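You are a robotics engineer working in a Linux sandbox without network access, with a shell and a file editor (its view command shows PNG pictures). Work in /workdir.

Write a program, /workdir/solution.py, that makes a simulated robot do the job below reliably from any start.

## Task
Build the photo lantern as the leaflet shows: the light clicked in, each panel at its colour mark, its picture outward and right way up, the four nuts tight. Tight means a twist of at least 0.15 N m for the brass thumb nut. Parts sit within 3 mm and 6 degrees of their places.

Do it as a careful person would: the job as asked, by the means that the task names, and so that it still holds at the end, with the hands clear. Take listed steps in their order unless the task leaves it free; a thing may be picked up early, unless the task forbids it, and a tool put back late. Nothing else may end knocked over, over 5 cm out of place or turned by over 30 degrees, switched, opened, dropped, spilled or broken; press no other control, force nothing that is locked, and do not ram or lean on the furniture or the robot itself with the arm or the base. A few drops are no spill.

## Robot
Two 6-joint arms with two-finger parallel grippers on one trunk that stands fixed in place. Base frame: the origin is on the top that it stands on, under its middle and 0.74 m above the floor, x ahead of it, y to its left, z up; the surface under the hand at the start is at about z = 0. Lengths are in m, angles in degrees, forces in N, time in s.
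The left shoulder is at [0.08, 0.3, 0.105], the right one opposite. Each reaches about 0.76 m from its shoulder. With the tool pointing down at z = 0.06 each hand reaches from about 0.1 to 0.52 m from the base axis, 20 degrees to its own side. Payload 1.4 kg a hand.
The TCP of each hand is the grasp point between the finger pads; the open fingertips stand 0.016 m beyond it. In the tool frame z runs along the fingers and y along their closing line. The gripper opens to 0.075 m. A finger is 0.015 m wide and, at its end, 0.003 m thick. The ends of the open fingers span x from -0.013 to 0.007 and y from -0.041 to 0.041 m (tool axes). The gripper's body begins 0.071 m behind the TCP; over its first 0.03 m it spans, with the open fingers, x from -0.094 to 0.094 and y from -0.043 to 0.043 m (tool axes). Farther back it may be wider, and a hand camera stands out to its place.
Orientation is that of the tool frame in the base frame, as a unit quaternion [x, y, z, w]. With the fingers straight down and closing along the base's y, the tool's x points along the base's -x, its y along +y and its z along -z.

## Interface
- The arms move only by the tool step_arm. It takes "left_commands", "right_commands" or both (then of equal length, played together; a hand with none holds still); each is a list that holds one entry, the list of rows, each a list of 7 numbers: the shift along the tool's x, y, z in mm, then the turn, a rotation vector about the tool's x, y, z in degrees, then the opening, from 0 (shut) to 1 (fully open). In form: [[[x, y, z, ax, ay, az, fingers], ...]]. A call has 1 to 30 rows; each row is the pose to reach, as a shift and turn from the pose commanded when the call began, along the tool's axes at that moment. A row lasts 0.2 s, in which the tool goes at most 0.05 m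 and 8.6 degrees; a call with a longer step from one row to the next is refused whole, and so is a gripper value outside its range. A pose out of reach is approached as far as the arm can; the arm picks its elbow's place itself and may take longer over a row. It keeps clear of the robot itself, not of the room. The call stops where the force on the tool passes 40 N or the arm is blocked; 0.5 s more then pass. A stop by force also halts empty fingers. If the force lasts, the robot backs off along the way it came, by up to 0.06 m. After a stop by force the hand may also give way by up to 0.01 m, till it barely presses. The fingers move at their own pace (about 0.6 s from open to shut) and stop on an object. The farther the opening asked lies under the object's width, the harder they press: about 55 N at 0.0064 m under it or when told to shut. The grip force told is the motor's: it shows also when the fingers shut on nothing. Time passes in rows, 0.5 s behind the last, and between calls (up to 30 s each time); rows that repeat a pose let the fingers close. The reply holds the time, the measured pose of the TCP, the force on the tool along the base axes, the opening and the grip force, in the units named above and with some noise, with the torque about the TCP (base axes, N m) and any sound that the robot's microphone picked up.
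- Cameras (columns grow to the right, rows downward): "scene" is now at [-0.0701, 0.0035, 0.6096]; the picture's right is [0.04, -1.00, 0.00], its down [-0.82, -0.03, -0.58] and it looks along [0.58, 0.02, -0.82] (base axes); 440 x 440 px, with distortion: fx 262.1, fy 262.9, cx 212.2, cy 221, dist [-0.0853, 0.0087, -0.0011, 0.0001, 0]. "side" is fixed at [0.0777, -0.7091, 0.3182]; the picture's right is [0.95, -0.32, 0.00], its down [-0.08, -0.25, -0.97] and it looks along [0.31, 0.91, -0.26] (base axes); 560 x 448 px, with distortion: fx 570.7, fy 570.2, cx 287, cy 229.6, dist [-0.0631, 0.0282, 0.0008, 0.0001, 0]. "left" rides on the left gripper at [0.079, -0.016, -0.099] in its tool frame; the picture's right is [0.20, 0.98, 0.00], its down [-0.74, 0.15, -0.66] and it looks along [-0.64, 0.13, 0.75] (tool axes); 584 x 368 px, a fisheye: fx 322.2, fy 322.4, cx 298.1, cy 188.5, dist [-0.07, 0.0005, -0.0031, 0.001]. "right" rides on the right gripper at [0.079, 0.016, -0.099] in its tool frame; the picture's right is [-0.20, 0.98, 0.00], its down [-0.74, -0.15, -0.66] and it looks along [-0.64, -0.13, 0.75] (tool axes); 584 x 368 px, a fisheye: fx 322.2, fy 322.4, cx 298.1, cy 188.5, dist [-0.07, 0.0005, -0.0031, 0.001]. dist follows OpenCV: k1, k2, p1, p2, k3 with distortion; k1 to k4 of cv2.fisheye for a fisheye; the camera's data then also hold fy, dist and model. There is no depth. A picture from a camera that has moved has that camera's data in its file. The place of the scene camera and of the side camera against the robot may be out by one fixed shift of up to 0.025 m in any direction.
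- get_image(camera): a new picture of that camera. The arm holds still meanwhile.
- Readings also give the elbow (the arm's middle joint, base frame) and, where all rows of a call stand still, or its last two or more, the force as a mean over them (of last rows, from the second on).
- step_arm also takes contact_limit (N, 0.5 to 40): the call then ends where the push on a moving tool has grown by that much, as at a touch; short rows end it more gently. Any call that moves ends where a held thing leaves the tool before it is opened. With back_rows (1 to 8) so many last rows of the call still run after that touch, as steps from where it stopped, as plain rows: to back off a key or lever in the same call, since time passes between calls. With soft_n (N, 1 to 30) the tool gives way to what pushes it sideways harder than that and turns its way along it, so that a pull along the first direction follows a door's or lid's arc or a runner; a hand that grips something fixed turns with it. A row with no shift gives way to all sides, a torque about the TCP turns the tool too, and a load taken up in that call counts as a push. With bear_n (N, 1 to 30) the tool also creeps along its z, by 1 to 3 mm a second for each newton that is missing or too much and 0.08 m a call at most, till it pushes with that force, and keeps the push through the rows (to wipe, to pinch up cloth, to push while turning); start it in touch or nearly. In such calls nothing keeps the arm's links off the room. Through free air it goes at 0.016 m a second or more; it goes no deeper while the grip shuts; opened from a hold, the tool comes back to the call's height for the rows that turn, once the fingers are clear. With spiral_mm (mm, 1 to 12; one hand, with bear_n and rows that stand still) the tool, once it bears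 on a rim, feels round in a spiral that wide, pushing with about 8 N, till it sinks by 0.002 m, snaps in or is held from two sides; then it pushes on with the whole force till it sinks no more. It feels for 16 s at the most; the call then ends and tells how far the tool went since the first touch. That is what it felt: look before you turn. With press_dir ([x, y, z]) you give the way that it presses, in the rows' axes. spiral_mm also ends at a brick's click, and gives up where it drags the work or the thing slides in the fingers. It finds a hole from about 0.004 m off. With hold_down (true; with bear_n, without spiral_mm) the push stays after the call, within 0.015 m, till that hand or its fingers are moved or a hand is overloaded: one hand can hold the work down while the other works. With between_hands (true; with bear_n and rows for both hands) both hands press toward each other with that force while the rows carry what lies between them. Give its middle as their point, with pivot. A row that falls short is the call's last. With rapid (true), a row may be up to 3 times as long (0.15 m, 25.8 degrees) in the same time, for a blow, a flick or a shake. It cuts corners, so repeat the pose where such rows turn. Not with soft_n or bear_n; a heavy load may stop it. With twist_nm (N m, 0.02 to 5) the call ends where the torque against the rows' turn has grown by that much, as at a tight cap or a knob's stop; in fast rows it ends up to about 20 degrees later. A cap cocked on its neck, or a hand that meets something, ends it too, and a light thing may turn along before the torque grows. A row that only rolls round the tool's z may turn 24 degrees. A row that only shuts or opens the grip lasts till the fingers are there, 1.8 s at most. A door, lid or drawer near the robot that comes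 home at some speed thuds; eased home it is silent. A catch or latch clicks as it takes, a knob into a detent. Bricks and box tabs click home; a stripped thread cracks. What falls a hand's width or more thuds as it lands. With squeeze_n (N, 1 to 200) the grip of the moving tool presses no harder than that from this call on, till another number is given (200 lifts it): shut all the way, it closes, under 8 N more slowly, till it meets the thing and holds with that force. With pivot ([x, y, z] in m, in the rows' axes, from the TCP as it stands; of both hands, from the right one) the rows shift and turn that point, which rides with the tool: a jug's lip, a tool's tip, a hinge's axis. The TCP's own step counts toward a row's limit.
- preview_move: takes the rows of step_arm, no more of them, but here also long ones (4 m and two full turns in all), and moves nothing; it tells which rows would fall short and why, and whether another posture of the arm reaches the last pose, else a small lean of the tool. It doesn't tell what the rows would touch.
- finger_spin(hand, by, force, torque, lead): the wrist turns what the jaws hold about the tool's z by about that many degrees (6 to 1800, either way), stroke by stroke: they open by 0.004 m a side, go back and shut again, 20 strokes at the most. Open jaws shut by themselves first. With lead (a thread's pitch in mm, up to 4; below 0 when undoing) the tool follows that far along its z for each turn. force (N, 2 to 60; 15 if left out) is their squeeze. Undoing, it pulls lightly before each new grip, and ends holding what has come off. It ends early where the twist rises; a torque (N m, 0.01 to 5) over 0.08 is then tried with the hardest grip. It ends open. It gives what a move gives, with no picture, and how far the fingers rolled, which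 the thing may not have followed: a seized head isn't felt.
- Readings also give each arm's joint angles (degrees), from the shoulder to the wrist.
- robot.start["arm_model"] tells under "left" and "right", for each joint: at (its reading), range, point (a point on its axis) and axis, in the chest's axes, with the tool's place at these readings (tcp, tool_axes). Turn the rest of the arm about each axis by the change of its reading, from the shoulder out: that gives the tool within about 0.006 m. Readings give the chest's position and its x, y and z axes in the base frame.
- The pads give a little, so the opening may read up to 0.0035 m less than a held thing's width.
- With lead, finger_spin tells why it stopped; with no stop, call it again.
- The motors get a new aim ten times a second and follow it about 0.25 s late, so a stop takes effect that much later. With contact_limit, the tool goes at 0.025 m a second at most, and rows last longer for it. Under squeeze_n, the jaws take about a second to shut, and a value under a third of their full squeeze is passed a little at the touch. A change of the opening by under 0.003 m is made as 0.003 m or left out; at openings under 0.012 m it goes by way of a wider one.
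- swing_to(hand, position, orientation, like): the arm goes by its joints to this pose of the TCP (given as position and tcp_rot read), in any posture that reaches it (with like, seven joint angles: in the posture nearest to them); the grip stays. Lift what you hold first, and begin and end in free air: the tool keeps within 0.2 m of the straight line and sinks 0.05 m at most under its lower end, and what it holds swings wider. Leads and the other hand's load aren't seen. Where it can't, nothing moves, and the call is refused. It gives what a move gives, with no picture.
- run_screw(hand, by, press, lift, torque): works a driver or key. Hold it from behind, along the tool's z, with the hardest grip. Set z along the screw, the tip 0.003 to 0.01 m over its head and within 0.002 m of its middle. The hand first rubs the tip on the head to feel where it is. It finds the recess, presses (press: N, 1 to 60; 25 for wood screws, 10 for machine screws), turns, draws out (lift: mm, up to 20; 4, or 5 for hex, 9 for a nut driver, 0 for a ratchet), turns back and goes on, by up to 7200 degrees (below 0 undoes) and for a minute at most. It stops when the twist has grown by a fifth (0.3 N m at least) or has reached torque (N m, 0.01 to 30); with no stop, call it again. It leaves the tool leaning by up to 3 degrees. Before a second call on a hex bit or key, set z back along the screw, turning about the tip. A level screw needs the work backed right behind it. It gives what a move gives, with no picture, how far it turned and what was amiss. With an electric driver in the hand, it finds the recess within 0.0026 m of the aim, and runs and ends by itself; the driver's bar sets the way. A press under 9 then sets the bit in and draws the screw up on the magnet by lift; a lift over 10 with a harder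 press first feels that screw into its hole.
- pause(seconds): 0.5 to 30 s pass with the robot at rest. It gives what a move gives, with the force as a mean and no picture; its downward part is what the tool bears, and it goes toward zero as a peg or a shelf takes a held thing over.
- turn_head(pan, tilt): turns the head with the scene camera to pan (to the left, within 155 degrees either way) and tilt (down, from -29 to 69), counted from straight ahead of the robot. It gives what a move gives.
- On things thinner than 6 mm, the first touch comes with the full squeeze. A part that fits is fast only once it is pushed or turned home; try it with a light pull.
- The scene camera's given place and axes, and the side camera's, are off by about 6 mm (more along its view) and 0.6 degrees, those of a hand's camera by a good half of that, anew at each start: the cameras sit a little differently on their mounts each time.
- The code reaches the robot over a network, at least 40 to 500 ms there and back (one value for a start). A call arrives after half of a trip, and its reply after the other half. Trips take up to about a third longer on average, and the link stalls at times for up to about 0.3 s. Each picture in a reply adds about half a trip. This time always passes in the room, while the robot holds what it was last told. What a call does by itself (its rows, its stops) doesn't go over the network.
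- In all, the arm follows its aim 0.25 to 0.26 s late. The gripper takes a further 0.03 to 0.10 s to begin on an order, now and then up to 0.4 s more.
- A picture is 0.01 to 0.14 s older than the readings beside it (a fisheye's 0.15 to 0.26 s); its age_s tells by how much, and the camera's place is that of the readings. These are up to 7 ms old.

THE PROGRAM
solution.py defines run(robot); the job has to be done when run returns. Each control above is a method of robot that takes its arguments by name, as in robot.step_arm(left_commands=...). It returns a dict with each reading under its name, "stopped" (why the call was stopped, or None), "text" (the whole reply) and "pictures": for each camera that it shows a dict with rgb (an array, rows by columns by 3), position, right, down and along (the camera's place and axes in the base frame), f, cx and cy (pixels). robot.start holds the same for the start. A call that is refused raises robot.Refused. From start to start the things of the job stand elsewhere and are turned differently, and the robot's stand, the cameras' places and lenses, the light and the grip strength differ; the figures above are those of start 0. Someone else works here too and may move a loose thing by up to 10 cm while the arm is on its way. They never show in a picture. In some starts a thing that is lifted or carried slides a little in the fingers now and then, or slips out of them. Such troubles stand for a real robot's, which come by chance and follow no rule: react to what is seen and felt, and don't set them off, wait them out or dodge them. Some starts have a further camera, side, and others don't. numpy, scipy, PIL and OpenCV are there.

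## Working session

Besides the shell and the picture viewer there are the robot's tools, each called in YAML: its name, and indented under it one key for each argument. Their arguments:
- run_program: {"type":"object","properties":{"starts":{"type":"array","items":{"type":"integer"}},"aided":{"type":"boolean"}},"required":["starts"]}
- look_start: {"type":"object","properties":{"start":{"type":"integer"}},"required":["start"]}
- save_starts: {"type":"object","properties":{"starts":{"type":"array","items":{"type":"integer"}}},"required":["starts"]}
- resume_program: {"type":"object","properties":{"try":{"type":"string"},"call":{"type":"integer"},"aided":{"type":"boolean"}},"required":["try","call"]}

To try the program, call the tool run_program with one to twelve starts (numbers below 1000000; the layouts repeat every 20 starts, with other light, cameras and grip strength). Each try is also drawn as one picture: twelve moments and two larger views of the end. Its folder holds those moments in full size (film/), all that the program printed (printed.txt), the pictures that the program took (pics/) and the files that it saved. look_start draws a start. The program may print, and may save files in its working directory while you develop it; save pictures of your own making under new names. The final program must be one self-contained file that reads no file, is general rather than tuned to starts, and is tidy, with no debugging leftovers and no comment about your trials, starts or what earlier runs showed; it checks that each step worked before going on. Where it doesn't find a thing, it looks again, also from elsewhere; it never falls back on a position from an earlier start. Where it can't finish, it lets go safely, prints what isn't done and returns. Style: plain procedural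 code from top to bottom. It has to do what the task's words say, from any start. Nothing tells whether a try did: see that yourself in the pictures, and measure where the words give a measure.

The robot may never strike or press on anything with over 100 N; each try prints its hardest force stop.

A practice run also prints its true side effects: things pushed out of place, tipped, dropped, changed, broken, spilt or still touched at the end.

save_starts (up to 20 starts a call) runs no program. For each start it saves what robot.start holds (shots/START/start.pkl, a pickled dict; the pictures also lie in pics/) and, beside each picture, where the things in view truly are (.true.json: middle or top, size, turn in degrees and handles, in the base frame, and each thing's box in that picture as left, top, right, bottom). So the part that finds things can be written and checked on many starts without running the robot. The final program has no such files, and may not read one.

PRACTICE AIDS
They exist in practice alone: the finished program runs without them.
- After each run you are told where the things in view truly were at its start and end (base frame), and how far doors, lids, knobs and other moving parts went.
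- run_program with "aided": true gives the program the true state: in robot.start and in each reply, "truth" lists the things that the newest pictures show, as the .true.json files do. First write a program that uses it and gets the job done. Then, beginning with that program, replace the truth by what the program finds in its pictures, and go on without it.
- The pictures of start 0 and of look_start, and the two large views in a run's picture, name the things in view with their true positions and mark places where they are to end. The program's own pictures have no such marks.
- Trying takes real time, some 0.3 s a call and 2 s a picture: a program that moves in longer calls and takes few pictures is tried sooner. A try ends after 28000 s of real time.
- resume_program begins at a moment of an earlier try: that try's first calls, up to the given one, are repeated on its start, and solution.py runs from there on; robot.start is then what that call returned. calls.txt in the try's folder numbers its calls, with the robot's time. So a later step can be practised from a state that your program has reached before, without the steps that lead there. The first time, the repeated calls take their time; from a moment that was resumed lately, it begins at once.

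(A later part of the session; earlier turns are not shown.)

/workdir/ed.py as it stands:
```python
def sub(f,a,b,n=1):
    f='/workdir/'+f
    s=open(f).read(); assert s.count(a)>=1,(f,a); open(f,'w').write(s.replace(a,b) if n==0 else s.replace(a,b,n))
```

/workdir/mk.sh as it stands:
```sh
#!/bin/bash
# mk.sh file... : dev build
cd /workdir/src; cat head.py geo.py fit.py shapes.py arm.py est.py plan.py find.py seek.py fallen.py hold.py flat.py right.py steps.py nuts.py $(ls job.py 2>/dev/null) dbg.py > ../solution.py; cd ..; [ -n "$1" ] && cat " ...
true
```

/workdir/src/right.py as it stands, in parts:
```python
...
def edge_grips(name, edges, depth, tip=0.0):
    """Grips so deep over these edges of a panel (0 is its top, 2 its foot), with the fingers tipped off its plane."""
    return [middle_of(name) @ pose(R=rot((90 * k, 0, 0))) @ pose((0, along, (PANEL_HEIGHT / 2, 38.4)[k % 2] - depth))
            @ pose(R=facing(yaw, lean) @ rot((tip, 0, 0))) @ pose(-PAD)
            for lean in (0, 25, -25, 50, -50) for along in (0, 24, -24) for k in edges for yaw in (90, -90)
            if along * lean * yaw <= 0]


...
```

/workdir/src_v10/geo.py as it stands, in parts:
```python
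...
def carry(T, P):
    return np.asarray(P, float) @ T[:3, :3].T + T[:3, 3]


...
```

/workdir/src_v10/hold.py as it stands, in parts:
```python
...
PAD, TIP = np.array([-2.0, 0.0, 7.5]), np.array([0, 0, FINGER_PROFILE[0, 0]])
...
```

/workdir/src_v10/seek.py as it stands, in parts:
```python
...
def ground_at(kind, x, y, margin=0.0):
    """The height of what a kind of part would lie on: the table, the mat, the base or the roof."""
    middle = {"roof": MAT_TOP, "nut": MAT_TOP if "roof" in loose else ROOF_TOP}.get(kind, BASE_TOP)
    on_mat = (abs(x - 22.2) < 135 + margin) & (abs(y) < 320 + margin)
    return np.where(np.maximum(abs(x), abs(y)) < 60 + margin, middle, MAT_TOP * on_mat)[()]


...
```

```bash
cd /workdir && cat src/right.py && cat src/exp46.py
```

```text
# ---------------------------------------------------------------- bringing a fallen post or panel the right way up

def flips_of(name):
    """The four ways in which a post or a panel fills the same outline."""
    return [middle_of(name) @ pose(R=rot(half_turn)) @ inv(middle_of(name)) for half_turn in 180 * np.eye(4, 3)]


def note_flipped(name, flip):
    X = in_holder(name) @ flip
    put(name, X, along_axes(X, SLIDE / 7), holder(name), middle=carry(inv(X), PAD))


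def edge_grips(name, edges, depth, tip=0.0):
    """Grips so deep over these edges of a panel (0 is its top, 2 its foot), with the fingers tipped off its plane."""
    return [middle_of(name) @ pose(R=rot((90 * k, 0, 0))) @ pose((0, along, (PANEL_HEIGHT / 2, 38.4)[k % 2] - depth))
            @ pose(R=facing(yaw, lean) @ rot((tip, 0, 0))) @ pose(-PAD)
            for lean in (0, 25, -25, 50, -50) for along in (0, 24, -24) for k in edges for yaw in (90, -90)
            if along * lean * yaw <= 0]


def cross_grips(name, places, shorts=(0,), roll=0.0):
    """Grips across a post, so far from its middle and so far short of its axis, rolled off its faces."""
    return [middle_of(name) @ pose((0, 0, along), facing(side + roll, lean, spin)) @ pose(-PAD - (0, 0, short))
            for short in shorts for along in places for lean in (90, 70, 110, 50, 130, 25, 155)
            for side in range(0, 360, 90) for spin in (0, 180) if along * (lean - 90) < 600]


def fallen_grips(name):
    """Ways to take a post across, or a panel by an edge; it swings square to the fingers as it is lifted."""
    start = place_of(name)
    if name in POSTS:
        grips = [G for roll in (0, 20, -20, 40, -40) for G in cross_grips(name, (-28, 28, -12, 12), (0, 4, 8), roll)
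                 if (start @ G)[2, 2] < -0.7]
    else:
        grips = [G for tip in (0, 15, -15, 30, -30, 45, -45) for G in edge_grips(name, range(4), 9, tip)
                 if (start @ G)[2, 2] < -0.45 and (start @ G)[2, 1] * tip >= 0
                 and all(z > ground_at("panel", x, y) - 3 for x, y, z in carry(start @ G, TIP + [(0, 9, 0), (0, -9, 0)]))]
    return [(hand, G, lifted(start, 30)) for G in grips for hand in nearest_hands(start[:3, 3])]


def meeting_point(height):
    return carry(from_robot(), (280, 0, height))


def likeness(name, pic, T, blockers):
    """How much the face of a panel at T in a camera looks as it did in its stand, up to 1."""
    uv, shown = face_in(pic, T, blockers)
    pattern = pattern_of(pic, uv)
    return max([0.0] + [np.corrcoef(pattern[shown & known], before[shown & known])[0, 1]
                        for before, known in faces[name] if (shown & known).sum() > 300])


def orient(name):
    """Shows the held panel's faces to the other hand's camera, and learns where its picture's top is."""
    hand, spot, flips = holder(name), meeting_point(190), flips_of(name)
    scores = np.zeros(len(flips))
    for lean, spin in product((80, 65), (90, -90)):
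        rest(other(hand))
        travel(hand, pose(spot, facing(bearing(hand, spot), lean, spin)) @ pose((0, 0, -40)))
        go_and_watch(other(hand), (place_of(name) @ middle_of(name))[:3, 3], [name])
        measure_held(name)
        pic, parts = look(other(hand)), blockers_for(other(hand))
        T, blockers = parts[name][1], all_but(parts, name)
        scores = np.maximum(scores, [likeness(name, pic, T @ flip, blockers) for flip in flips])
        log("orient", scores)  #DBG
        if scores.max() > max(0.5, np.sort(scores)[-2] + 0.15):
            return note_flipped(name, flips[scores.argmax()])
    raise Failed("the picture on the %s wasn't recognised" % name)


def hand_over(name, choices):
    """Passes the held part to the other hand, by the best of the choices (ease, grip, goal); False if it can't."""
    giver, spot, kind = holder(name), meeting_point(250), KINDS[kind_of(name)]
    taker, around = other(giver), fixtures()
    gap, back = kind["width"] + kind["spare"], pose((0, 0, -kind["rise"] - 3))
    poses = np.array([pose(spot, R) for R in Rotation.random(2500, random_state=0).as_matrix()]) @ inv(middle_of(name))
    ahead = {hand: facing(bearing(hand, spot), 60)[:, 2] for hand in HANDS}
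    best = (0.4, None)
    for most, G, goal in choices:
        comfort = np.minimum((poses @ G)[:, :3, 2] @ ahead[taker], holding(name, poses)[:, :3, 2] @ ahead[giver])
        for T in poses[np.argsort(-comfort)[:25]]:
            held, score = holding(name, T), most
            if score > best[0]:
                score = min(score, ease_at(giver, [held, held @ back], gap, around, (), best[0]))
            if score > best[0]:
                both = {**around, **dict(enumerate(arm_parts(giver, reach(giver, held)[0], gap)))}
                score = min(score, ease_at(taker, [T @ G, T @ G @ back], gap, both, (), best[0]))
            if score > best[0]:
                best = (score, (G, T, goal))
    log("hand over", giver, best[0], best[1] and (six(best[1][1]), best[1][0][:3, 3]))  #DBG
    if best[1] is None:
        return False
    G, T, goal = best[1]
    rest(taker)
    travel(giver, holding(name, T))
    check_hold(name)
    observe(HANDS, name, doubt=doubt_of(name, SLIDE))
    pick(taker, name, G)
    things[name].update(goal=goal, fallen=goal is None)
    return True


def right_up(name, options, fall, close):
    """Picks a fallen part up, and passes it from hand to hand until it is held as one of the options has it."""
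    kind = KINDS[kind_of(name)]
    for _ in range(5):
        way = not holder(name) and lies_flat(name) and choose_wall(name)
        if way and not lever_up(name, *way):
            locate(name, True)
    if not holder(name):
        hand, G, _ = stray_grip(name, lambda: fallen_grips(name), 20)
        pick(hand, name, G)
    if name in PANELS:
        orient(name)
    for _ in range(4):
        if name in POSTS and carry(inv(in_holder(name)), PAD)[2] > POST_HEIGHT / 2:
            note_flipped(name, flips_of(name)[0])
        room = (kind["width"] + 12, fixtures(), close, 0.25)
        eases = [(ease_at(hand, [lifted(goal @ G, z) for z in (0, fall / 2, fall)], *room), G, goal)
                 for hand, G, goal in options if hand != holder(name)]
        if hand_over(name, [(0.25 + 0.75 * ease, G, goal) for ease, G, goal in eases if ease > 0.25]):
            return
        between = cross_grips(name, (34,)) if name in POSTS else edge_grips(name, (2, 1, 3), 14)
        if not hand_over(name, [(1, G, None) for G in between]):
            break
    raise Failed("the %s couldn't be turned the right way up" % name)


# drop tests
import sys
_follow=follow
def follow(hand, path, jaws=None):
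    load=load_of(hand); rng=DBG['rng']
    if load and len(path)>6 and sys._getframe(1).f_code.co_name=='travel' and sys._getframe(2).f_code.co_name in('bring','fit_light') and kind_of(load[0]) in DBG['drops'] and load[0] not in DBG.setdefault('dropped',[]):
        DBG['dropped'].append(load[0]); k=int(rng.uniform(.0,.9)*len(path))+1
        name=load[0]; moved=False
        for n in range(12*(rng.random()<.7)):
            side=-1 if rng.random()<.75 else 1
            spot=np.array([rng.uniform(-75,-10),side*rng.uniform(105,250),MAT_TOP+14]); R=turn(rng.uniform(-90,90))@place_of(name)[:3,:3]@rot((0,rng.choice([-20,20]),0))
            T=resting(name,R,spot); q,m=reach(hand,holding(name,T))
            if m>3 and clearance(hand,q,20,obstacles(hand))>6:
                try: travel(hand,q); moved=True; break
                except Failed: pass
        if not moved: _follow(hand,path[:k],jaws)
        log('DROP',load[0],six(place_of(load[0])))
        set_jaws(hand,things[load[0]]['width']+9); set_jaws(hand,things[load[0]]['width']+9); draw_off(hand,40*moved+1); set_jaws(hand,0)
        raise Failed('dropped')
    _follow(hand,path,jaws)
_insist=insist
def insist(name,goal,fit):
    try: _insist(name,goal,fit); log('RESULT',name,'ok')
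    except Failed as e:
        log('RESULT',name,'failed',e); stand_down(); things.pop(name,None)
        if name not in NUTS and 'post' not in DBG['drops'] and kind_of(name) not in DBG['drops'] or name=='roof': raise
_main=main
def main(robot):
    h=int(robot.start['pictures']['scene']['rgb'].sum())%9973
    DBG['rng']=np.random.default_rng(h); DBG['drops']=MODES[h%len(MODES)]; log('MODE',DBG['drops']); _main(robot)
MODES=[('panel',)]
def dev_steps(steps): return steps[1:9] if 'panel' in DBG['drops'] else steps if 'nut' in DBG['drops'] else steps[:5]
_lever=lever_up
def lever_up(name,*a):
    log('   flat at',six(place_of(name)@middle_of(name))[:3],heading(place_of(name)[:3,1])%90)
    r=_lever(name,*a); log('LEVERED',r); return r
```

```bash
cd /workdir && python3 - <<'E'
from ed import sub
sub('src/right.py','''        grips = [G for tip in (0, 15, -15, 30, -30, 45, -45) for G in edge_grips(name, range(4), 9, tip)
                 if (start @ G)[2, 2] < -0.45 and (start @ G)[2, 1] * tip >= 0
                 and all(z > ground_at("panel", x, y) - 3 for x, y, z in carry(start @ G, TIP + [(0, 9, 0), (0, -9, 0)]))]
''','''        tips = TIP + [(0, 9, 0), (0, -9, 0)]
        grips = [G for tip in (0, 15, -15, 30, -30, 45, -45) for G in edge_grips(name, range(4), 9, tip)
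                 if (start @ G)[2, 2] < -0.45 and (start @ G)[2, 1] * tip >= 0
                 and all(z > ground_at("panel", x, y) - 3 for x, y, z in carry(start @ G, tips))]
''')
E
cat src/hold.py | head -330; cat ds.sh; ./mk.sh src/exp46.py
```

```text
# ---------------------------------------------------------------- picking up and fitting in

PAD, TIP = np.array([-2.0, 0.0, 7.5]), np.array([0, 0, FINGER_PROFILE[0, 0]])
# Heights over an opening: to carry a part there, and to line it up.
CARRY, HOVER = 22.0, 3.5
# How far a part may have slid in the fingers, along the tool's axes, and the base in its frame.
SLIDE = np.array([7.0, 0.3, 7.0, 0.5, 7.0, 0.5])
BASE_PLAY = np.array([0.5, 0.5, 0.03, 0.03, 0.03, 0.4])
GROUND = ("board", "room")
# Bearings of a hand's fingers against that of its arm, the best first.
ASIDE = np.array([0, 20, -20, 40, -40, 60, -60, 80, -80, 100, -100])
# The hands and poses with which the part now in work was gripped; a new attempt prefers others.
tried = []


def grip(point, yaw, lean):
    """The tool's pose, in a part's frame, with its pads at point."""
    return pose(point, facing(yaw, lean)) @ pose(-PAD)


def short_of(name, G, distance):
    """The tool's pose so far short of a grip: above it, or straight back from a fallen part."""
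    T = place_of(name) @ G
    return T @ pose((0, 0, -distance)) if things[name].get("fallen") else lifted(T, distance)


def askew(name, G):
    """The room that a part with flat faces needs between fingers that don't lie square to them."""
    return 10 * KINDS[kind_of(name)]["flat"] * np.sqrt(max(1 - np.max(G[:3, 1] ** 2), 0))


def ease_at(hand, stops, gap, around, close, least):
    """How easily a hand takes some poses: 1 with ample reach and room. It gives up once that is under least."""
    score, joints = 1.0, []
    for T in stops:
        q, margin = reach(hand, T)
        joints.append(q)
        score = min(score, margin / 5)
        if score <= least:
            return score
    for q in joints:
        score = min(score, clearance(hand, q, gap, around, close, False) / 9)
        if score <= least:
            break
    return score


def clear_of_robot(hand, name, G):
    """Whether the robot lets a hand come to a grip, give or take a little; it is asked for things close to it."""
    kind = KINDS[kind_of(name)]
    T = inv(from_robot()) @ place_of(name)
    if holder(name) or T[0, 3] > 240 and carry(T @ G, (0, 0, -150))[0] > 170:
        return True
    for each in HANDS:
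        rest(each, 40)
    stops = [reach(hand, pose((x, y, 0)) @ short_of(name, G, rise))[0]
             for rise in (kind["rise"], 0) for x, y in ring(0, 0, 6, 4)]
    way = np.linspace(arms[hand]["aim"], stops[0], 22)
    aims = np.clip([*way, *stops], *arms[hand]["limits"].T)
    return max(falls_short(hand, aims, kind["width"] + kind["spare"]), default=0) < len(way)


def choose_grip(name, options, fall, close, least=0.25):
    """The first of the options (hand, grip, goal) with reach, room and a view at both ends, or else the best."""
    start, around, kind = place_of(name), fixtures(), KINDS[kind_of(name)]
    best, at_start = (least, None), {}
    for hand, G, goal in options:
        room = (kind["width"] + min(kind["spare"], 12) + askew(name, G), around, (name, *close), best[0])
        key = (hand, G.tobytes())
        if key not in at_start:
            stops = [short_of(name, G, kind["rise"] * k) for k in (0, 1, 0.5)]
            score = ease_at(hand, stops, *room)
            if score > best[0]:
                score = min(score, 0.3 + len(in_view(hand, reach(hand, stops[1])[0], name)) / 50)
            repeats = sum(hand == used and np.abs(difference(stops[0], T)).max() < 14 for used, T in tried)
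            at_start[key] = score, 0.6 ** repeats
        score, freshness = at_start[key]
        if score * freshness > best[0]:
            score = min(score, ease_at(hand, [lifted(goal @ G, fall * k) for k in (0, 1, 0.5)], *room))
        if score * freshness > best[0] and not clear_of_robot(hand, name, G):
            at_start[key] = 0, 0
        elif score * freshness > best[0]:
            best = (score * freshness, (hand, G, goal))
            if best[0] >= 1:
                break
    if best[1] is None:
        raise Failed("no way was found to hold the %s" % name)
    tried.append((best[1][0], start @ best[1][1]))
    log("grip", name, best[0], best[1][0], "fingers", (start @ best[1][1])[:3, 2], best[1][1][:3, 3])  #DBG
    return best[1]


def take_hold(hand, name, point):
    """Notes a thing as held at its point: the pads centre it and square it to themselves."""
    kind = KINDS[kind_of(name)]
    things[name]["width"] = min(arms[hand]["gap"], kind["width"])
    if not holder(name):
        things[name]["start"] = place_of(name)
    X = inv(tool(hand)) @ place_of(name)
    across = X[1, :3]
    if name in POSTS and arms[hand]["gap"] > 25:
        squared = unit(np.sign(across) * (1, 1, 0))
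    elif kind["flat"]:
        k = (np.abs(across) / kind["shape"]["points"].max(0)).argmax()
        squared = np.eye(3)[k] * np.sign(across[k])
    else:
        squared = unit(across * (1, 1, 0))
    R = X[:3, :3] @ swing(squared, across)
    log("   held at", carry(X, point), "gap", arms[hand]["gap"], np.degrees(np.cross(squared, across)))  #DBG
    T = pose(carry(X, point) * (1, 0, 1), R) @ pose(-np.array(point))
    put(name, T, along_axes(T, (1.5, 0.25, 1.5, 0.4, 1.5, 0.4 if kind["flat"] else 1.5)), hand, middle=point)


def pick(hand, name, G):
    """Grips a thing, looking at it from a little way off and again between the fingers.

    Then it is lifted, or else the other hand, which held it, lets go."""
    kind, giver = KINDS[kind_of(name)], holder(name)
    width, rise, doubt = kind["width"], kind["rise"], doubt_of(name, kind["doubt"])
    narrow = width + kind["spare"] + askew(name, G)
    if not giver:
        rest(other(hand), 40 * (place_of(name)[1, 3] * SIDE_OF[hand] < 0))
    above = need(hand, short_of(name, G, rise), reach(hand, place_of(name) @ G)[0])
    around = obstacles(hand)
    wide = [gap for gap in (OPEN, (OPEN + narrow) / 2) if clearance(hand, above, gap, around, [name]) > 10]
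    travel(hand, above, (wide + [narrow])[0])
    loosen(name, doubt)
    if not observe([hand], name, doubt=doubt * 9):
        raise Failed("the %s wasn't where it had been" % name)
    for tolerance in (2.4, 3.2, 4.0):
        glide(hand, short_of(name, G, rise), jaws=narrow)
        glide(hand, short_of(name, G, rise * 0.45), 7)
        learn_sag(hand, 0.7)
        glide(hand, place_of(name) @ G, 5)
        learn_sag(hand, 0.3)
        loosen(name, doubt / 9)
        if sight([look(hand)], name, doubt * 4) == 0:
            break
        log("   arrived", difference(place_of(name) @ G, tool(hand)))  #DBG
        if np.linalg.norm(difference(place_of(name) @ G, tool(hand))[:3]) < tolerance:
            set_jaws(hand, 0)
            if max(width - 4.5, 0.4) < arms[hand]["gap"] < (narrow - 4 if things[name].get("fallen") else width + 1.5):
                take_hold(hand, name, carry(G, PAD))
                if giver:
                    set_jaws(giver, narrow)
                    glide(giver, tool(giver) @ pose((0, 0, -rise)), 7)
                else:
                    draw_off(hand, 28)
                return check_hold(name)
            log("   bad gap", arms[hand]["gap"])  #DBG
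            set_jaws(hand, narrow)
            break
    glide(hand, short_of(name, G, rise), 8)
    raise Failed("the %s wasn't gripped" % name)


def holding(name, T):
    """The tool's pose that puts the held thing at T."""
    return T @ inv(in_holder(name))


def check_hold(name):
    gap, width = arms[holder(name)]["gap"], things[name]["width"]
    if gap < max(width - 3, width / 2):
        raise Failed("the %s left the fingers" % name)


def measure_held(name, others=()):
    """Looks with both cameras at how the held thing lies in the fingers, and at the things it is to meet."""
    hand = holder(name)
    check_hold(name)
    loosen(name, doubt_of(name, SLIDE / 7))
    if not observe((hand, other(hand)), name, *others, doubt=doubt_of(name, SLIDE)):
        raise Failed("the %s isn't seen in the fingers" % name)


def bring(name, goal, height, others, later=()):
    """Takes the held thing to a height over its goal, and has the other hand watch it there."""
    hand = holder(name)
    if np.linalg.norm(off_goal(name, goal)[:2]) < 12:
        draw_off(hand, max(height + CARRY - off_goal(name, goal)[2], 1))
        with suppress(Failed):
            glide(hand, holding(name, lifted(goal, height + CARRY)), 7)
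    else:
        travel(hand, holding(name, lifted(goal, height + CARRY)))
    check_hold(name)
    later = [*later, *(need(hand, holding(name, lifted(goal, z))) for z in (height / 2, 0))]
    go_and_watch(other(hand), goal[:3, 3] + (0, 0, height + 10), [name, *others], later)
    measure_held(name, [thing for thing in others if thing != "base"])


def ramp_to(hand, q, gain):
    """Comes down to q the same way each time, so that friction leaves the same lag, and learns that lag."""
    arm = arms[hand]
    rise = jacobian(hand, q)[2]
    ways = np.where(np.abs(rise) > 0.4, np.sign(rise), 1)
    aim = q + arm["sag"] - ways * FRICTION
    aims = [aim + ways * (0.8, 1, 1, 0.9, 0.9, 0.9) * k for k in (1, 1, 1, 0.75, 0.5, 0.25, 0, 0, 0)]
    arm["goal"] = q
    play(hand, in_rows(hand, arm["aim"], np.clip(aims, arm["limits"][:, 0] + 0.2, arm["limits"][:, 1] - 0.2)))
    arm["sag"] += gain * np.clip(q - arm["q"], -0.8, 0.8)


def off_goal(name, T, point=(0, 0, 0)):
    return carry(place_of(name), point) - carry(T, point)


def depth_in(name, T, point=(0, 0, 0)):
    """How far a point of the held thing is down in the opening at T; 0 if it is beside it."""
    off = off_goal(name, T, point)
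    log("   depth", off, arms[holder(name)]["force"])  #DBG
    return -off[2] if np.hypot(off[0], off[1]) < 4 else 0.0


def sink(name, goal, points, tolerance, depth, others=()):
    """Brings points of the held thing just over their places at goal(), and lowers it by the shoulder alone.

    The other joints stay stuck where they are, so the thing comes down where it was measured.
    Returns how far it went in."""
    hand = holder(name)
    arm = arms[hand]
    points = np.array(points, float)
    shoulder = np.eye(6)[1]
    for n in range(18):
        q = need(hand, holding(name, goal()))
        shoulder_up = shoulder / jacobian(hand, q, carry(in_holder(name), points[0]))[2, 1]
        ramp_to(hand, q + shoulder_up * (HOVER + 2 * (n < 2)), max(0.8 / (1 + 0.4 * n), 0.25))
        if n == 1:
            measure_held(name, others)
        down = tool_at(hand, arm["q"] + shoulder * (q - arm["q"])) @ in_holder(name)
        miss = (carry(down, points) - carry(goal(), points)) @ goal()[:3, :2]
        log("   home", n, miss.ravel(), "z", off_goal(name, goal(), points[0])[2].round(1))  #DBG
        if n > 1 and (np.abs(miss) < np.array(tolerance) * (1 + n / 16)).all():
            break
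    way = shoulder_up * (off_goal(name, goal(), points[0])[2] + depth)
    arm["goal"] = arm["q"] - way
    play(hand, [arm["aim"] - way * k for k in (0.2, 0.4, 0.6, 0.8, 1, 1)])
    return depth_in(name, goal(), points[0])


def wiggle(name, T, size, spin, pivot=(0, 0, 0)):
    """Circles the held thing's aim round T, so that it can fall into a hole that it stands on."""
    hand = holder(name)
    path = [arms[hand]["goal"]]
    for k in range(25):
        r, a = min(1, (k + 1) / 8, (24 - k) / 5), k * np.pi / 4
        shake = pose(r * np.multiply(size, (np.cos(a), np.sin(a), 0)), turn(r * spin * np.sin(0.7 * a)))
        path.append(need(hand, holding(name, T @ pose(pivot) @ shake @ pose(-np.array(pivot))), path[-1]))
    follow(hand, path[1:])
    loosen("base", BASE_PLAY)


def enter(name, goal, points, tolerance, depth, enough, others=()):
    """Sinks the held thing into the opening at goal(); after a miss it feels round, and later aims a little aside.

    A soft arm that presses on a rim slides off its aim, which the next search allows for."""
    slide = np.zeros(2)
    for attempt, aside in enumerate([(0, 0), (0, 0), *ring(0, 0, 1.8, 5)]):
        if sink(name, lambda: pose((*aside, 0)) @ goal(), points, tolerance, depth, others) > enough:
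            return
        centre = pose((*aside - slide, -depth)) @ goal()
        wiggle(name, centre, 2.5 + attempt / 4, 1.5)
        if depth_in(name, goal(), points[0]) > enough:
            return
        slide = np.clip(off_goal(name, centre)[:2], -3, 3)
        glide(holder(name), holding(name, lifted(goal(), 9)))
    raise Failed("the %s didn't go in" % name)


def lower(name, T):
    """Lowers a held thing, which is guided, to T; wiggles it where it hangs."""
    hand = holder(name)
    stuck = 0
    while off_goal(name, T)[2] > 1.2 + 2.5 * stuck:
        if stuck == 4:
            raise Failed("the %s stuck on its way down" % name)
        level = max(off_goal(name, T)[2] - (18 if stuck else 32), 0)
        glide(hand, holding(name, lifted(T, level - 2.5)), 7)
        if off_goal(name, T)[2] - level > (3 if level else 1.2):
            stuck += 1
            wiggle(name, lifted(T, max(off_goal(name, T)[2] - 6, -3)), 1 + stuck / 2, 1.0 + stuck)
        log("   lower", level, difference(place_of(name), T), arms[hand]["force"], stuck)  #DBG


def press(hand, tip, force, rows=6):
    """Leans the joints' aims off their places so that a point of the tool pushes straight down with force."""
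    arm = arms[hand]
    torques = np.degrees(jacobian(hand, arm["q"], tip)[2]) * -force / 1000
    aim = np.clip(arm["q"] + arm["sag"] + torques / STIFFNESS, arm["limits"][:, 0] + 0.2, arm["limits"][:, 1] - 0.2)
    arm["goal"] = arm["q"].copy()
    play(hand, in_rows(hand, arm["aim"], np.linspace(arm["aim"], aim, rows + 1)[1:]))


def ease(hand):
    """Takes the aims back to where the joints are, so that the hand pushes on nothing."""
    arm = arms[hand]
    arm["goal"] = arm["q"].copy()
    play(hand, in_rows(hand, arm["aim"], np.linspace(arm["aim"], arm["q"] + arm["sag"], 4)[1:]))


def resting(name, R, spot):
    """The pose, with the axes R, in which a part touches the ground at spot."""
    shape = KINDS[kind_of(name)]["shape"]
    return pose(spot - (*(R @ shape["centre"])[:2], (shape["points"] @ R[2]).min()), R)


def touch_down(name, goal):
    """Takes the held part to its goal on the mat, going on downward till it must have touched."""
    hand = holder(name)
    travel(hand, holding(name, lifted(goal, 25)))
    check_hold(name)
    observe([hand], name, doubt=doubt_of(name, SLIDE))
    glide(hand, holding(name, lifted(goal, 7)), 6)
    learn_sag(hand, 1.0)
    glide(hand, holding(name, lifted(goal, -4)), 2.5)
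    log("   touch down", difference(place_of(name), goal), arms[hand]["force"])  #DBG


def let_go(name, sigma, rise, spare=10.0):
    """Opens the fingers a little and draws them off upward."""
    hand = holder(name)
    ease(hand)
    put(name, place_of(name), sigma)
    loosen("base", BASE_PLAY)
    set_jaws(hand, things[name]["width"] + spare)
    draw_off(hand, rise)


def free_spots(name, hand):
    """The places on the mat, on a hand's own side and if possible near it, with the most room round them."""
#!/bin/bash
# ds.sh NNN : digest of drop tests
for d in $(ls -d runs/$1_* | sort -V); do echo "== ${d#runs/}"; grep -E "FAILED|RESULT|DROP|orient|hand over|bad gap|Error|\] grip |inspect" $d/log.txt | awk '/DROP/{on=1} on||/FAILED|failed|Error/{print} /RESULT/{on=0}' | sed -E "s/(\.[0-9]{2})[0-9]+/\1/g; s/ +/ /g; s/fingers.*//; s/; the commanded.*//; s/stopped in row.*hand\): //; s/DROP (\w+).*/DROP \1/; s/(hand over \w+ \S+).*/\1/; s/^\S+ inspect \w+ (. )?[0-9]+ \[(\S+).*/i\2/; s/.*FAILED dropped//; s/(the )?(panel|post|nut) [0-9] ?//g; s/grip /g/; s/FAILED/F/; s/(RESULT failed).*/\1/" | grep . | cut -c1-70 | tr '\n' '|' | sed -E 's/(RESULT [^|]*)\|/\1\n/g; s/\[([0-9]+)\] /\1 /g'; echo; done
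```

run_program:
  starts: [100,101,102,104]
  aided: true

```text
start 100: the program ran to its end; ended at 1341 s after 665 calls; force stops 0; side effects: none; picture: runs/036_start100/film.png
truly, at the start (base frame, m): lantern post middle [0.457, 0.18, 0.056], turned -90.0 degrees; red lantern panel middle [0.425, -0.23, 0.054], turned -90.0 degrees; lantern post middle [0.395, 0.18, 0.056], turned -90.0 degrees; yellow lantern panel middle [0.359, -0.122, 0.054], turned -90.0 degrees; lantern post middle [0.457, 0.25, 0.056], turned -90.0 degrees; green lantern panel middle [0.359, -0.23, 0.054], turned -90.0 degrees; lantern post middle [0.395, 0.25, 0.056], turned -90.0 degrees; blue lantern panel middle [0.425, -0.122, 0.054], turned -90.0 degrees; lantern roof middle [0.274, 0.211, 0.028], turned -46.0 degrees; lantern puck light middle [0.469, 0.067, 0.023], turned -5.0 degrees; brass thumb nut middle [0.205, -0.065, 0.011], turned 93.0 degrees; brass thumb nut middle [0.226, -0.124, 0.019], turned -26.0 degrees; brass thumb nut middle [0.286, -0.185, 0.019], turned 178.0 degrees; brass thumb nut middle [0.267, -0.254, 0.019], turned -90.0 degrees; lantern base middle [0.333, 0.03, 0.068], turned -90.0 degrees; lantern kit board middle [0.355, 0.03, 0.013], turned -90.0 degrees
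truly, at the end (base frame, m): lantern post middle [0.288, 0.075, 0.068], turned -90.0 degrees; red lantern panel middle [0.302, 0.158, 0.018], turned -139.0 degrees; lantern post middle [0.378, 0.075, 0.068], turned -91.0 degrees; yellow lantern panel middle [0.334, -0.016, 0.069], turned 0.0 degrees; lantern post middle [0.288, -0.015, 0.068], turned 179.0 degrees; green lantern panel middle [0.378, 0.029, 0.069], turned 90.0 degrees; lantern post middle [0.378, -0.016, 0.068], turned -180.0 degrees; blue lantern panel middle [0.27, -0.128, 0.012], turned 149.0 degrees; lantern roof middle [0.274, 0.211, 0.028], turned -46.0 degrees; lantern puck light middle [0.469, 0.067, 0.023], turned -5.0 degrees; brass thumb nut middle [0.205, -0.065, 0.011], turned 93.0 degrees; brass thumb nut middle [0.205, -0.13, 0.011], turned -97.0 degrees; brass thumb nut middle [0.288, -0.186, 0.019], turned 175.0 degrees; brass thumb nut middle [0.267, -0.254, 0.019], turned -92.0 degrees; orange club t-shirt middle [0.315, -0.584, 0.033], its own corners (two of the hem, then the upper outer ends) [[0.249, -0.587, 0.002], [0.306, -0.589, 0.001], [0.343, -0.683, 0.001], [0.258, -0.506, 0.006]], the middle of its top edge [0.397, -0.59, 0.002], 20% lying open; lantern base middle [0.333, 0.03, 0.068], turned -90.0 degrees
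The lantern is built.

start 101: the program ran to its end; ended at 1074 s after 692 calls; force stops 0; side effects: none; picture: runs/036_start101/film.png
truly, at the start (base frame, m): lantern post middle [0.407, 0.18, 0.056], turned -90.0 degrees; red lantern panel middle [0.375, -0.23, 0.054], turned -90.0 degrees; lantern post middle [0.345, 0.18, 0.056], turned -90.0 degrees; yellow lantern panel middle [0.309, -0.122, 0.054], turned -90.0 degrees; lantern post middle [0.407, 0.25, 0.056], turned -90.0 degrees; green lantern panel middle [0.309, -0.23, 0.054], turned -90.0 degrees; lantern post middle [0.345, 0.25, 0.056], turned -90.0 degrees; blue lantern panel middle [0.375, -0.122, 0.054], turned -90.0 degrees; lantern roof middle [0.239, 0.308, 0.028], turned -66.0 degrees; lantern puck light middle [0.393, -0.022, 0.023], turned -101.0 degrees; brass thumb nut middle [0.232, -0.075, 0.019], turned 100.0 degrees; brass thumb nut middle [0.209, -0.173, 0.019], turned 111.0 degrees; brass thumb nut middle [0.129, -0.197, 0.009], turned 71.0 degrees; brass thumb nut middle [0.217, -0.254, 0.019], turned -90.0 degrees; lantern base middle [0.283, 0.03, 0.068], turned -90.0 degrees; lantern kit board middle [0.305, 0.03, 0.013], turned -90.0 degrees
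truly, at the end (base frame, m): lantern post middle [0.238, 0.075, 0.068], turned -90.0 degrees; red lantern panel middle [0.447, -0.217, 0.01], turned -25.0 degrees; lantern post middle [0.328, 0.075, 0.068], turned -91.0 degrees; yellow lantern panel middle [0.283, -0.016, 0.069], turned 0.0 degrees; lantern post middle [0.238, -0.015, 0.068], turned 179.0 degrees; green lantern panel middle [0.328, 0.029, 0.069], turned 90.0 degrees; lantern post middle [0.328, -0.015, 0.068], turned -180.0 degrees; blue lantern panel middle [0.246, 0.18, 0.012], turned -147.0 degrees; lantern roof middle [0.239, 0.308, 0.028], turned -66.0 degrees; lantern puck light middle [0.393, -0.022, 0.023], turned -101.0 degrees; brass thumb nut middle [0.232, -0.075, 0.019], turned 100.0 degrees; brass thumb nut middle [0.209, -0.173, 0.019], turned 111.0 degrees; brass thumb nut middle [0.129, -0.197, 0.009], turned 71.0 degrees; brass thumb nut middle [0.217, -0.254, 0.019], turned -90.0 degrees; lantern base middle [0.283, 0.03, 0.068], turned -90.0 degrees; orange club t-shirt middle [0.265, -0.584, 0.033], its own corners (two of the hem, then the upper outer ends) [[0.199, -0.587, 0.002], [0.256, -0.589, 0.001], [0.293, -0.683, 0.001], [0.208, -0.506, 0.006]], the middle of its top edge [0.347, -0.59, 0.002], 20% lying open
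The lantern is built.

start 102: the program ran to its end; ended at 1511 s after 1007 calls; force stops 1, the hardest at 40 N; side effects: none; picture: runs/036_start102/film.png
truly, at the start (base frame, m): lantern post middle [0.457, 0.23, 0.056], turned -90.0 degrees; red lantern panel middle [0.425, -0.18, 0.054], turned -90.0 degrees; lantern post middle [0.395, 0.23, 0.056], turned -90.0 degrees; yellow lantern panel middle [0.359, -0.072, 0.054], turned -90.0 degrees; lantern post middle [0.457, 0.3, 0.056], turned -90.0 degrees; green lantern panel middle [0.359, -0.18, 0.054], turned -90.0 degrees; lantern post middle [0.395, 0.3, 0.056], turned -90.0 degrees; blue lantern panel middle [0.425, -0.072, 0.054], turned -90.0 degrees; lantern roof middle [0.251, 0.352, 0.028], turned 65.0 degrees; lantern puck light middle [0.436, 0.077, 0.023], turned -170.0 degrees; brass thumb nut middle [0.272, -0.008, 0.019], turned -105.0 degrees; brass thumb nut middle [0.228, -0.11, 0.019], turned 38.0 degrees; brass thumb nut middle [0.178, -0.151, 0.009], turned -3.0 degrees; brass thumb nut middle [0.267, -0.204, 0.019], turned -90.0 degrees; lantern base middle [0.333, 0.08, 0.068], turned -90.0 degrees; lantern kit board middle [0.355, 0.08, 0.013], turned -90.0 degrees
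truly, at the end (base frame, m): lantern post middle [0.288, 0.125, 0.068], turned -90.0 degrees; red lantern panel middle [0.287, 0.079, 0.069], turned -90.0 degrees; lantern post middle [0.378, 0.125, 0.068], turned -90.0 degrees; yellow lantern panel middle [0.307, -0.042, 0.012], turned -88.0 degrees; lantern post middle [0.288, 0.035, 0.068], turned -180.0 degrees; green lantern panel middle [0.378, 0.081, 0.069], turned 90.0 degrees; lantern post middle [0.378, 0.035, 0.068], turned -91.0 degrees; blue lantern panel middle [0.334, 0.125, 0.069], turned -180.0 degrees; lantern roof middle [0.251, 0.352, 0.028], turned 65.0 degrees; lantern puck light middle [0.436, 0.077, 0.023], turned -170.0 degrees; brass thumb nut middle [0.271, 0.002, 0.019], turned -116.0 degrees; brass thumb nut middle [0.198, -0.115, 0.011], turned 86.0 degrees; brass thumb nut middle [0.178, -0.151, 0.009], turned -3.0 degrees; brass thumb nut middle [0.263, -0.191, 0.019], turned -114.0 degrees; orange club t-shirt middle [0.315, -0.534, 0.033], its own corners (two of the hem, then the upper outer ends) [[0.249, -0.537, 0.002], [0.306, -0.539, 0.001], [0.343, -0.633, 0.001], [0.258, -0.456, 0.006]], the middle of its top edge [0.397, -0.54, 0.002], 20% lying open; lantern base middle [0.333, 0.08, 0.068], turned -90.0 degrees
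The lantern is built.

start 104: the program ran to its end; ended at 1214 s after 683 calls; force stops 0; side effects: none; picture: runs/036_start104/film.png
truly, at the start (base frame, m): lantern post middle [0.457, 0.13, 0.056], turned -90.0 degrees; red lantern panel middle [0.425, -0.28, 0.054], turned -90.0 degrees; lantern post middle [0.395, 0.13, 0.056], turned -90.0 degrees; yellow lantern panel middle [0.359, -0.172, 0.054], turned -90.0 degrees; lantern post middle [0.457, 0.2, 0.056], turned -90.0 degrees; green lantern panel middle [0.359, -0.28, 0.054], turned -90.0 degrees; lantern post middle [0.395, 0.2, 0.056], turned -90.0 degrees; blue lantern panel middle [0.425, -0.172, 0.054], turned -90.0 degrees; lantern roof middle [0.293, 0.128, 0.028], turned -95.0 degrees; lantern puck light middle [0.452, -0.092, 0.023], turned -6.0 degrees; brass thumb nut middle [0.223, -0.118, 0.019], turned -180.0 degrees; brass thumb nut middle [0.267, -0.196, 0.019], turned -90.0 degrees; brass thumb nut middle [0.191, -0.218, 0.009], turned 80.0 degrees; brass thumb nut middle [0.278, -0.287, 0.019], turned -70.0 degrees; lantern kit board middle [0.355, -0.02, 0.013], turned -90.0 degrees; lantern base middle [0.333, -0.02, 0.068], turned -90.0 degrees
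truly, at the end (base frame, m): lantern post middle [0.288, 0.025, 0.068], turned 180.0 degrees; red lantern panel middle [0.272, -0.242, 0.012], turned -176.0 degrees; lantern post middle [0.378, 0.025, 0.068], turned -90.0 degrees; yellow lantern panel middle [0.334, -0.066, 0.069], turned 0.0 degrees; lantern post middle [0.289, -0.065, 0.068], turned -180.0 degrees; green lantern panel middle [0.378, -0.019, 0.069], turned 90.0 degrees; lantern post middle [0.378, -0.065, 0.068], turned -180.0 degrees; blue lantern panel middle [0.303, -0.155, 0.019], turned -113.0 degrees; lantern roof middle [0.293, 0.128, 0.028], turned -94.0 degrees; lantern puck light middle [0.452, -0.092, 0.023], turned -6.0 degrees; brass thumb nut middle [0.223, -0.118, 0.019], turned -180.0 degrees; brass thumb nut middle [0.25, -0.182, 0.019], turned -95.0 degrees; brass thumb nut middle [0.191, -0.218, 0.009], turned 80.0 degrees; brass thumb nut middle [0.291, -0.292, 0.02], turned -113.0 degrees; lantern base middle [0.333, -0.02, 0.068], turned -90.0 degrees; lantern kit board middle [0.355, -0.02, 0.013], turned -90.0 degrees
The lantern is built.
```

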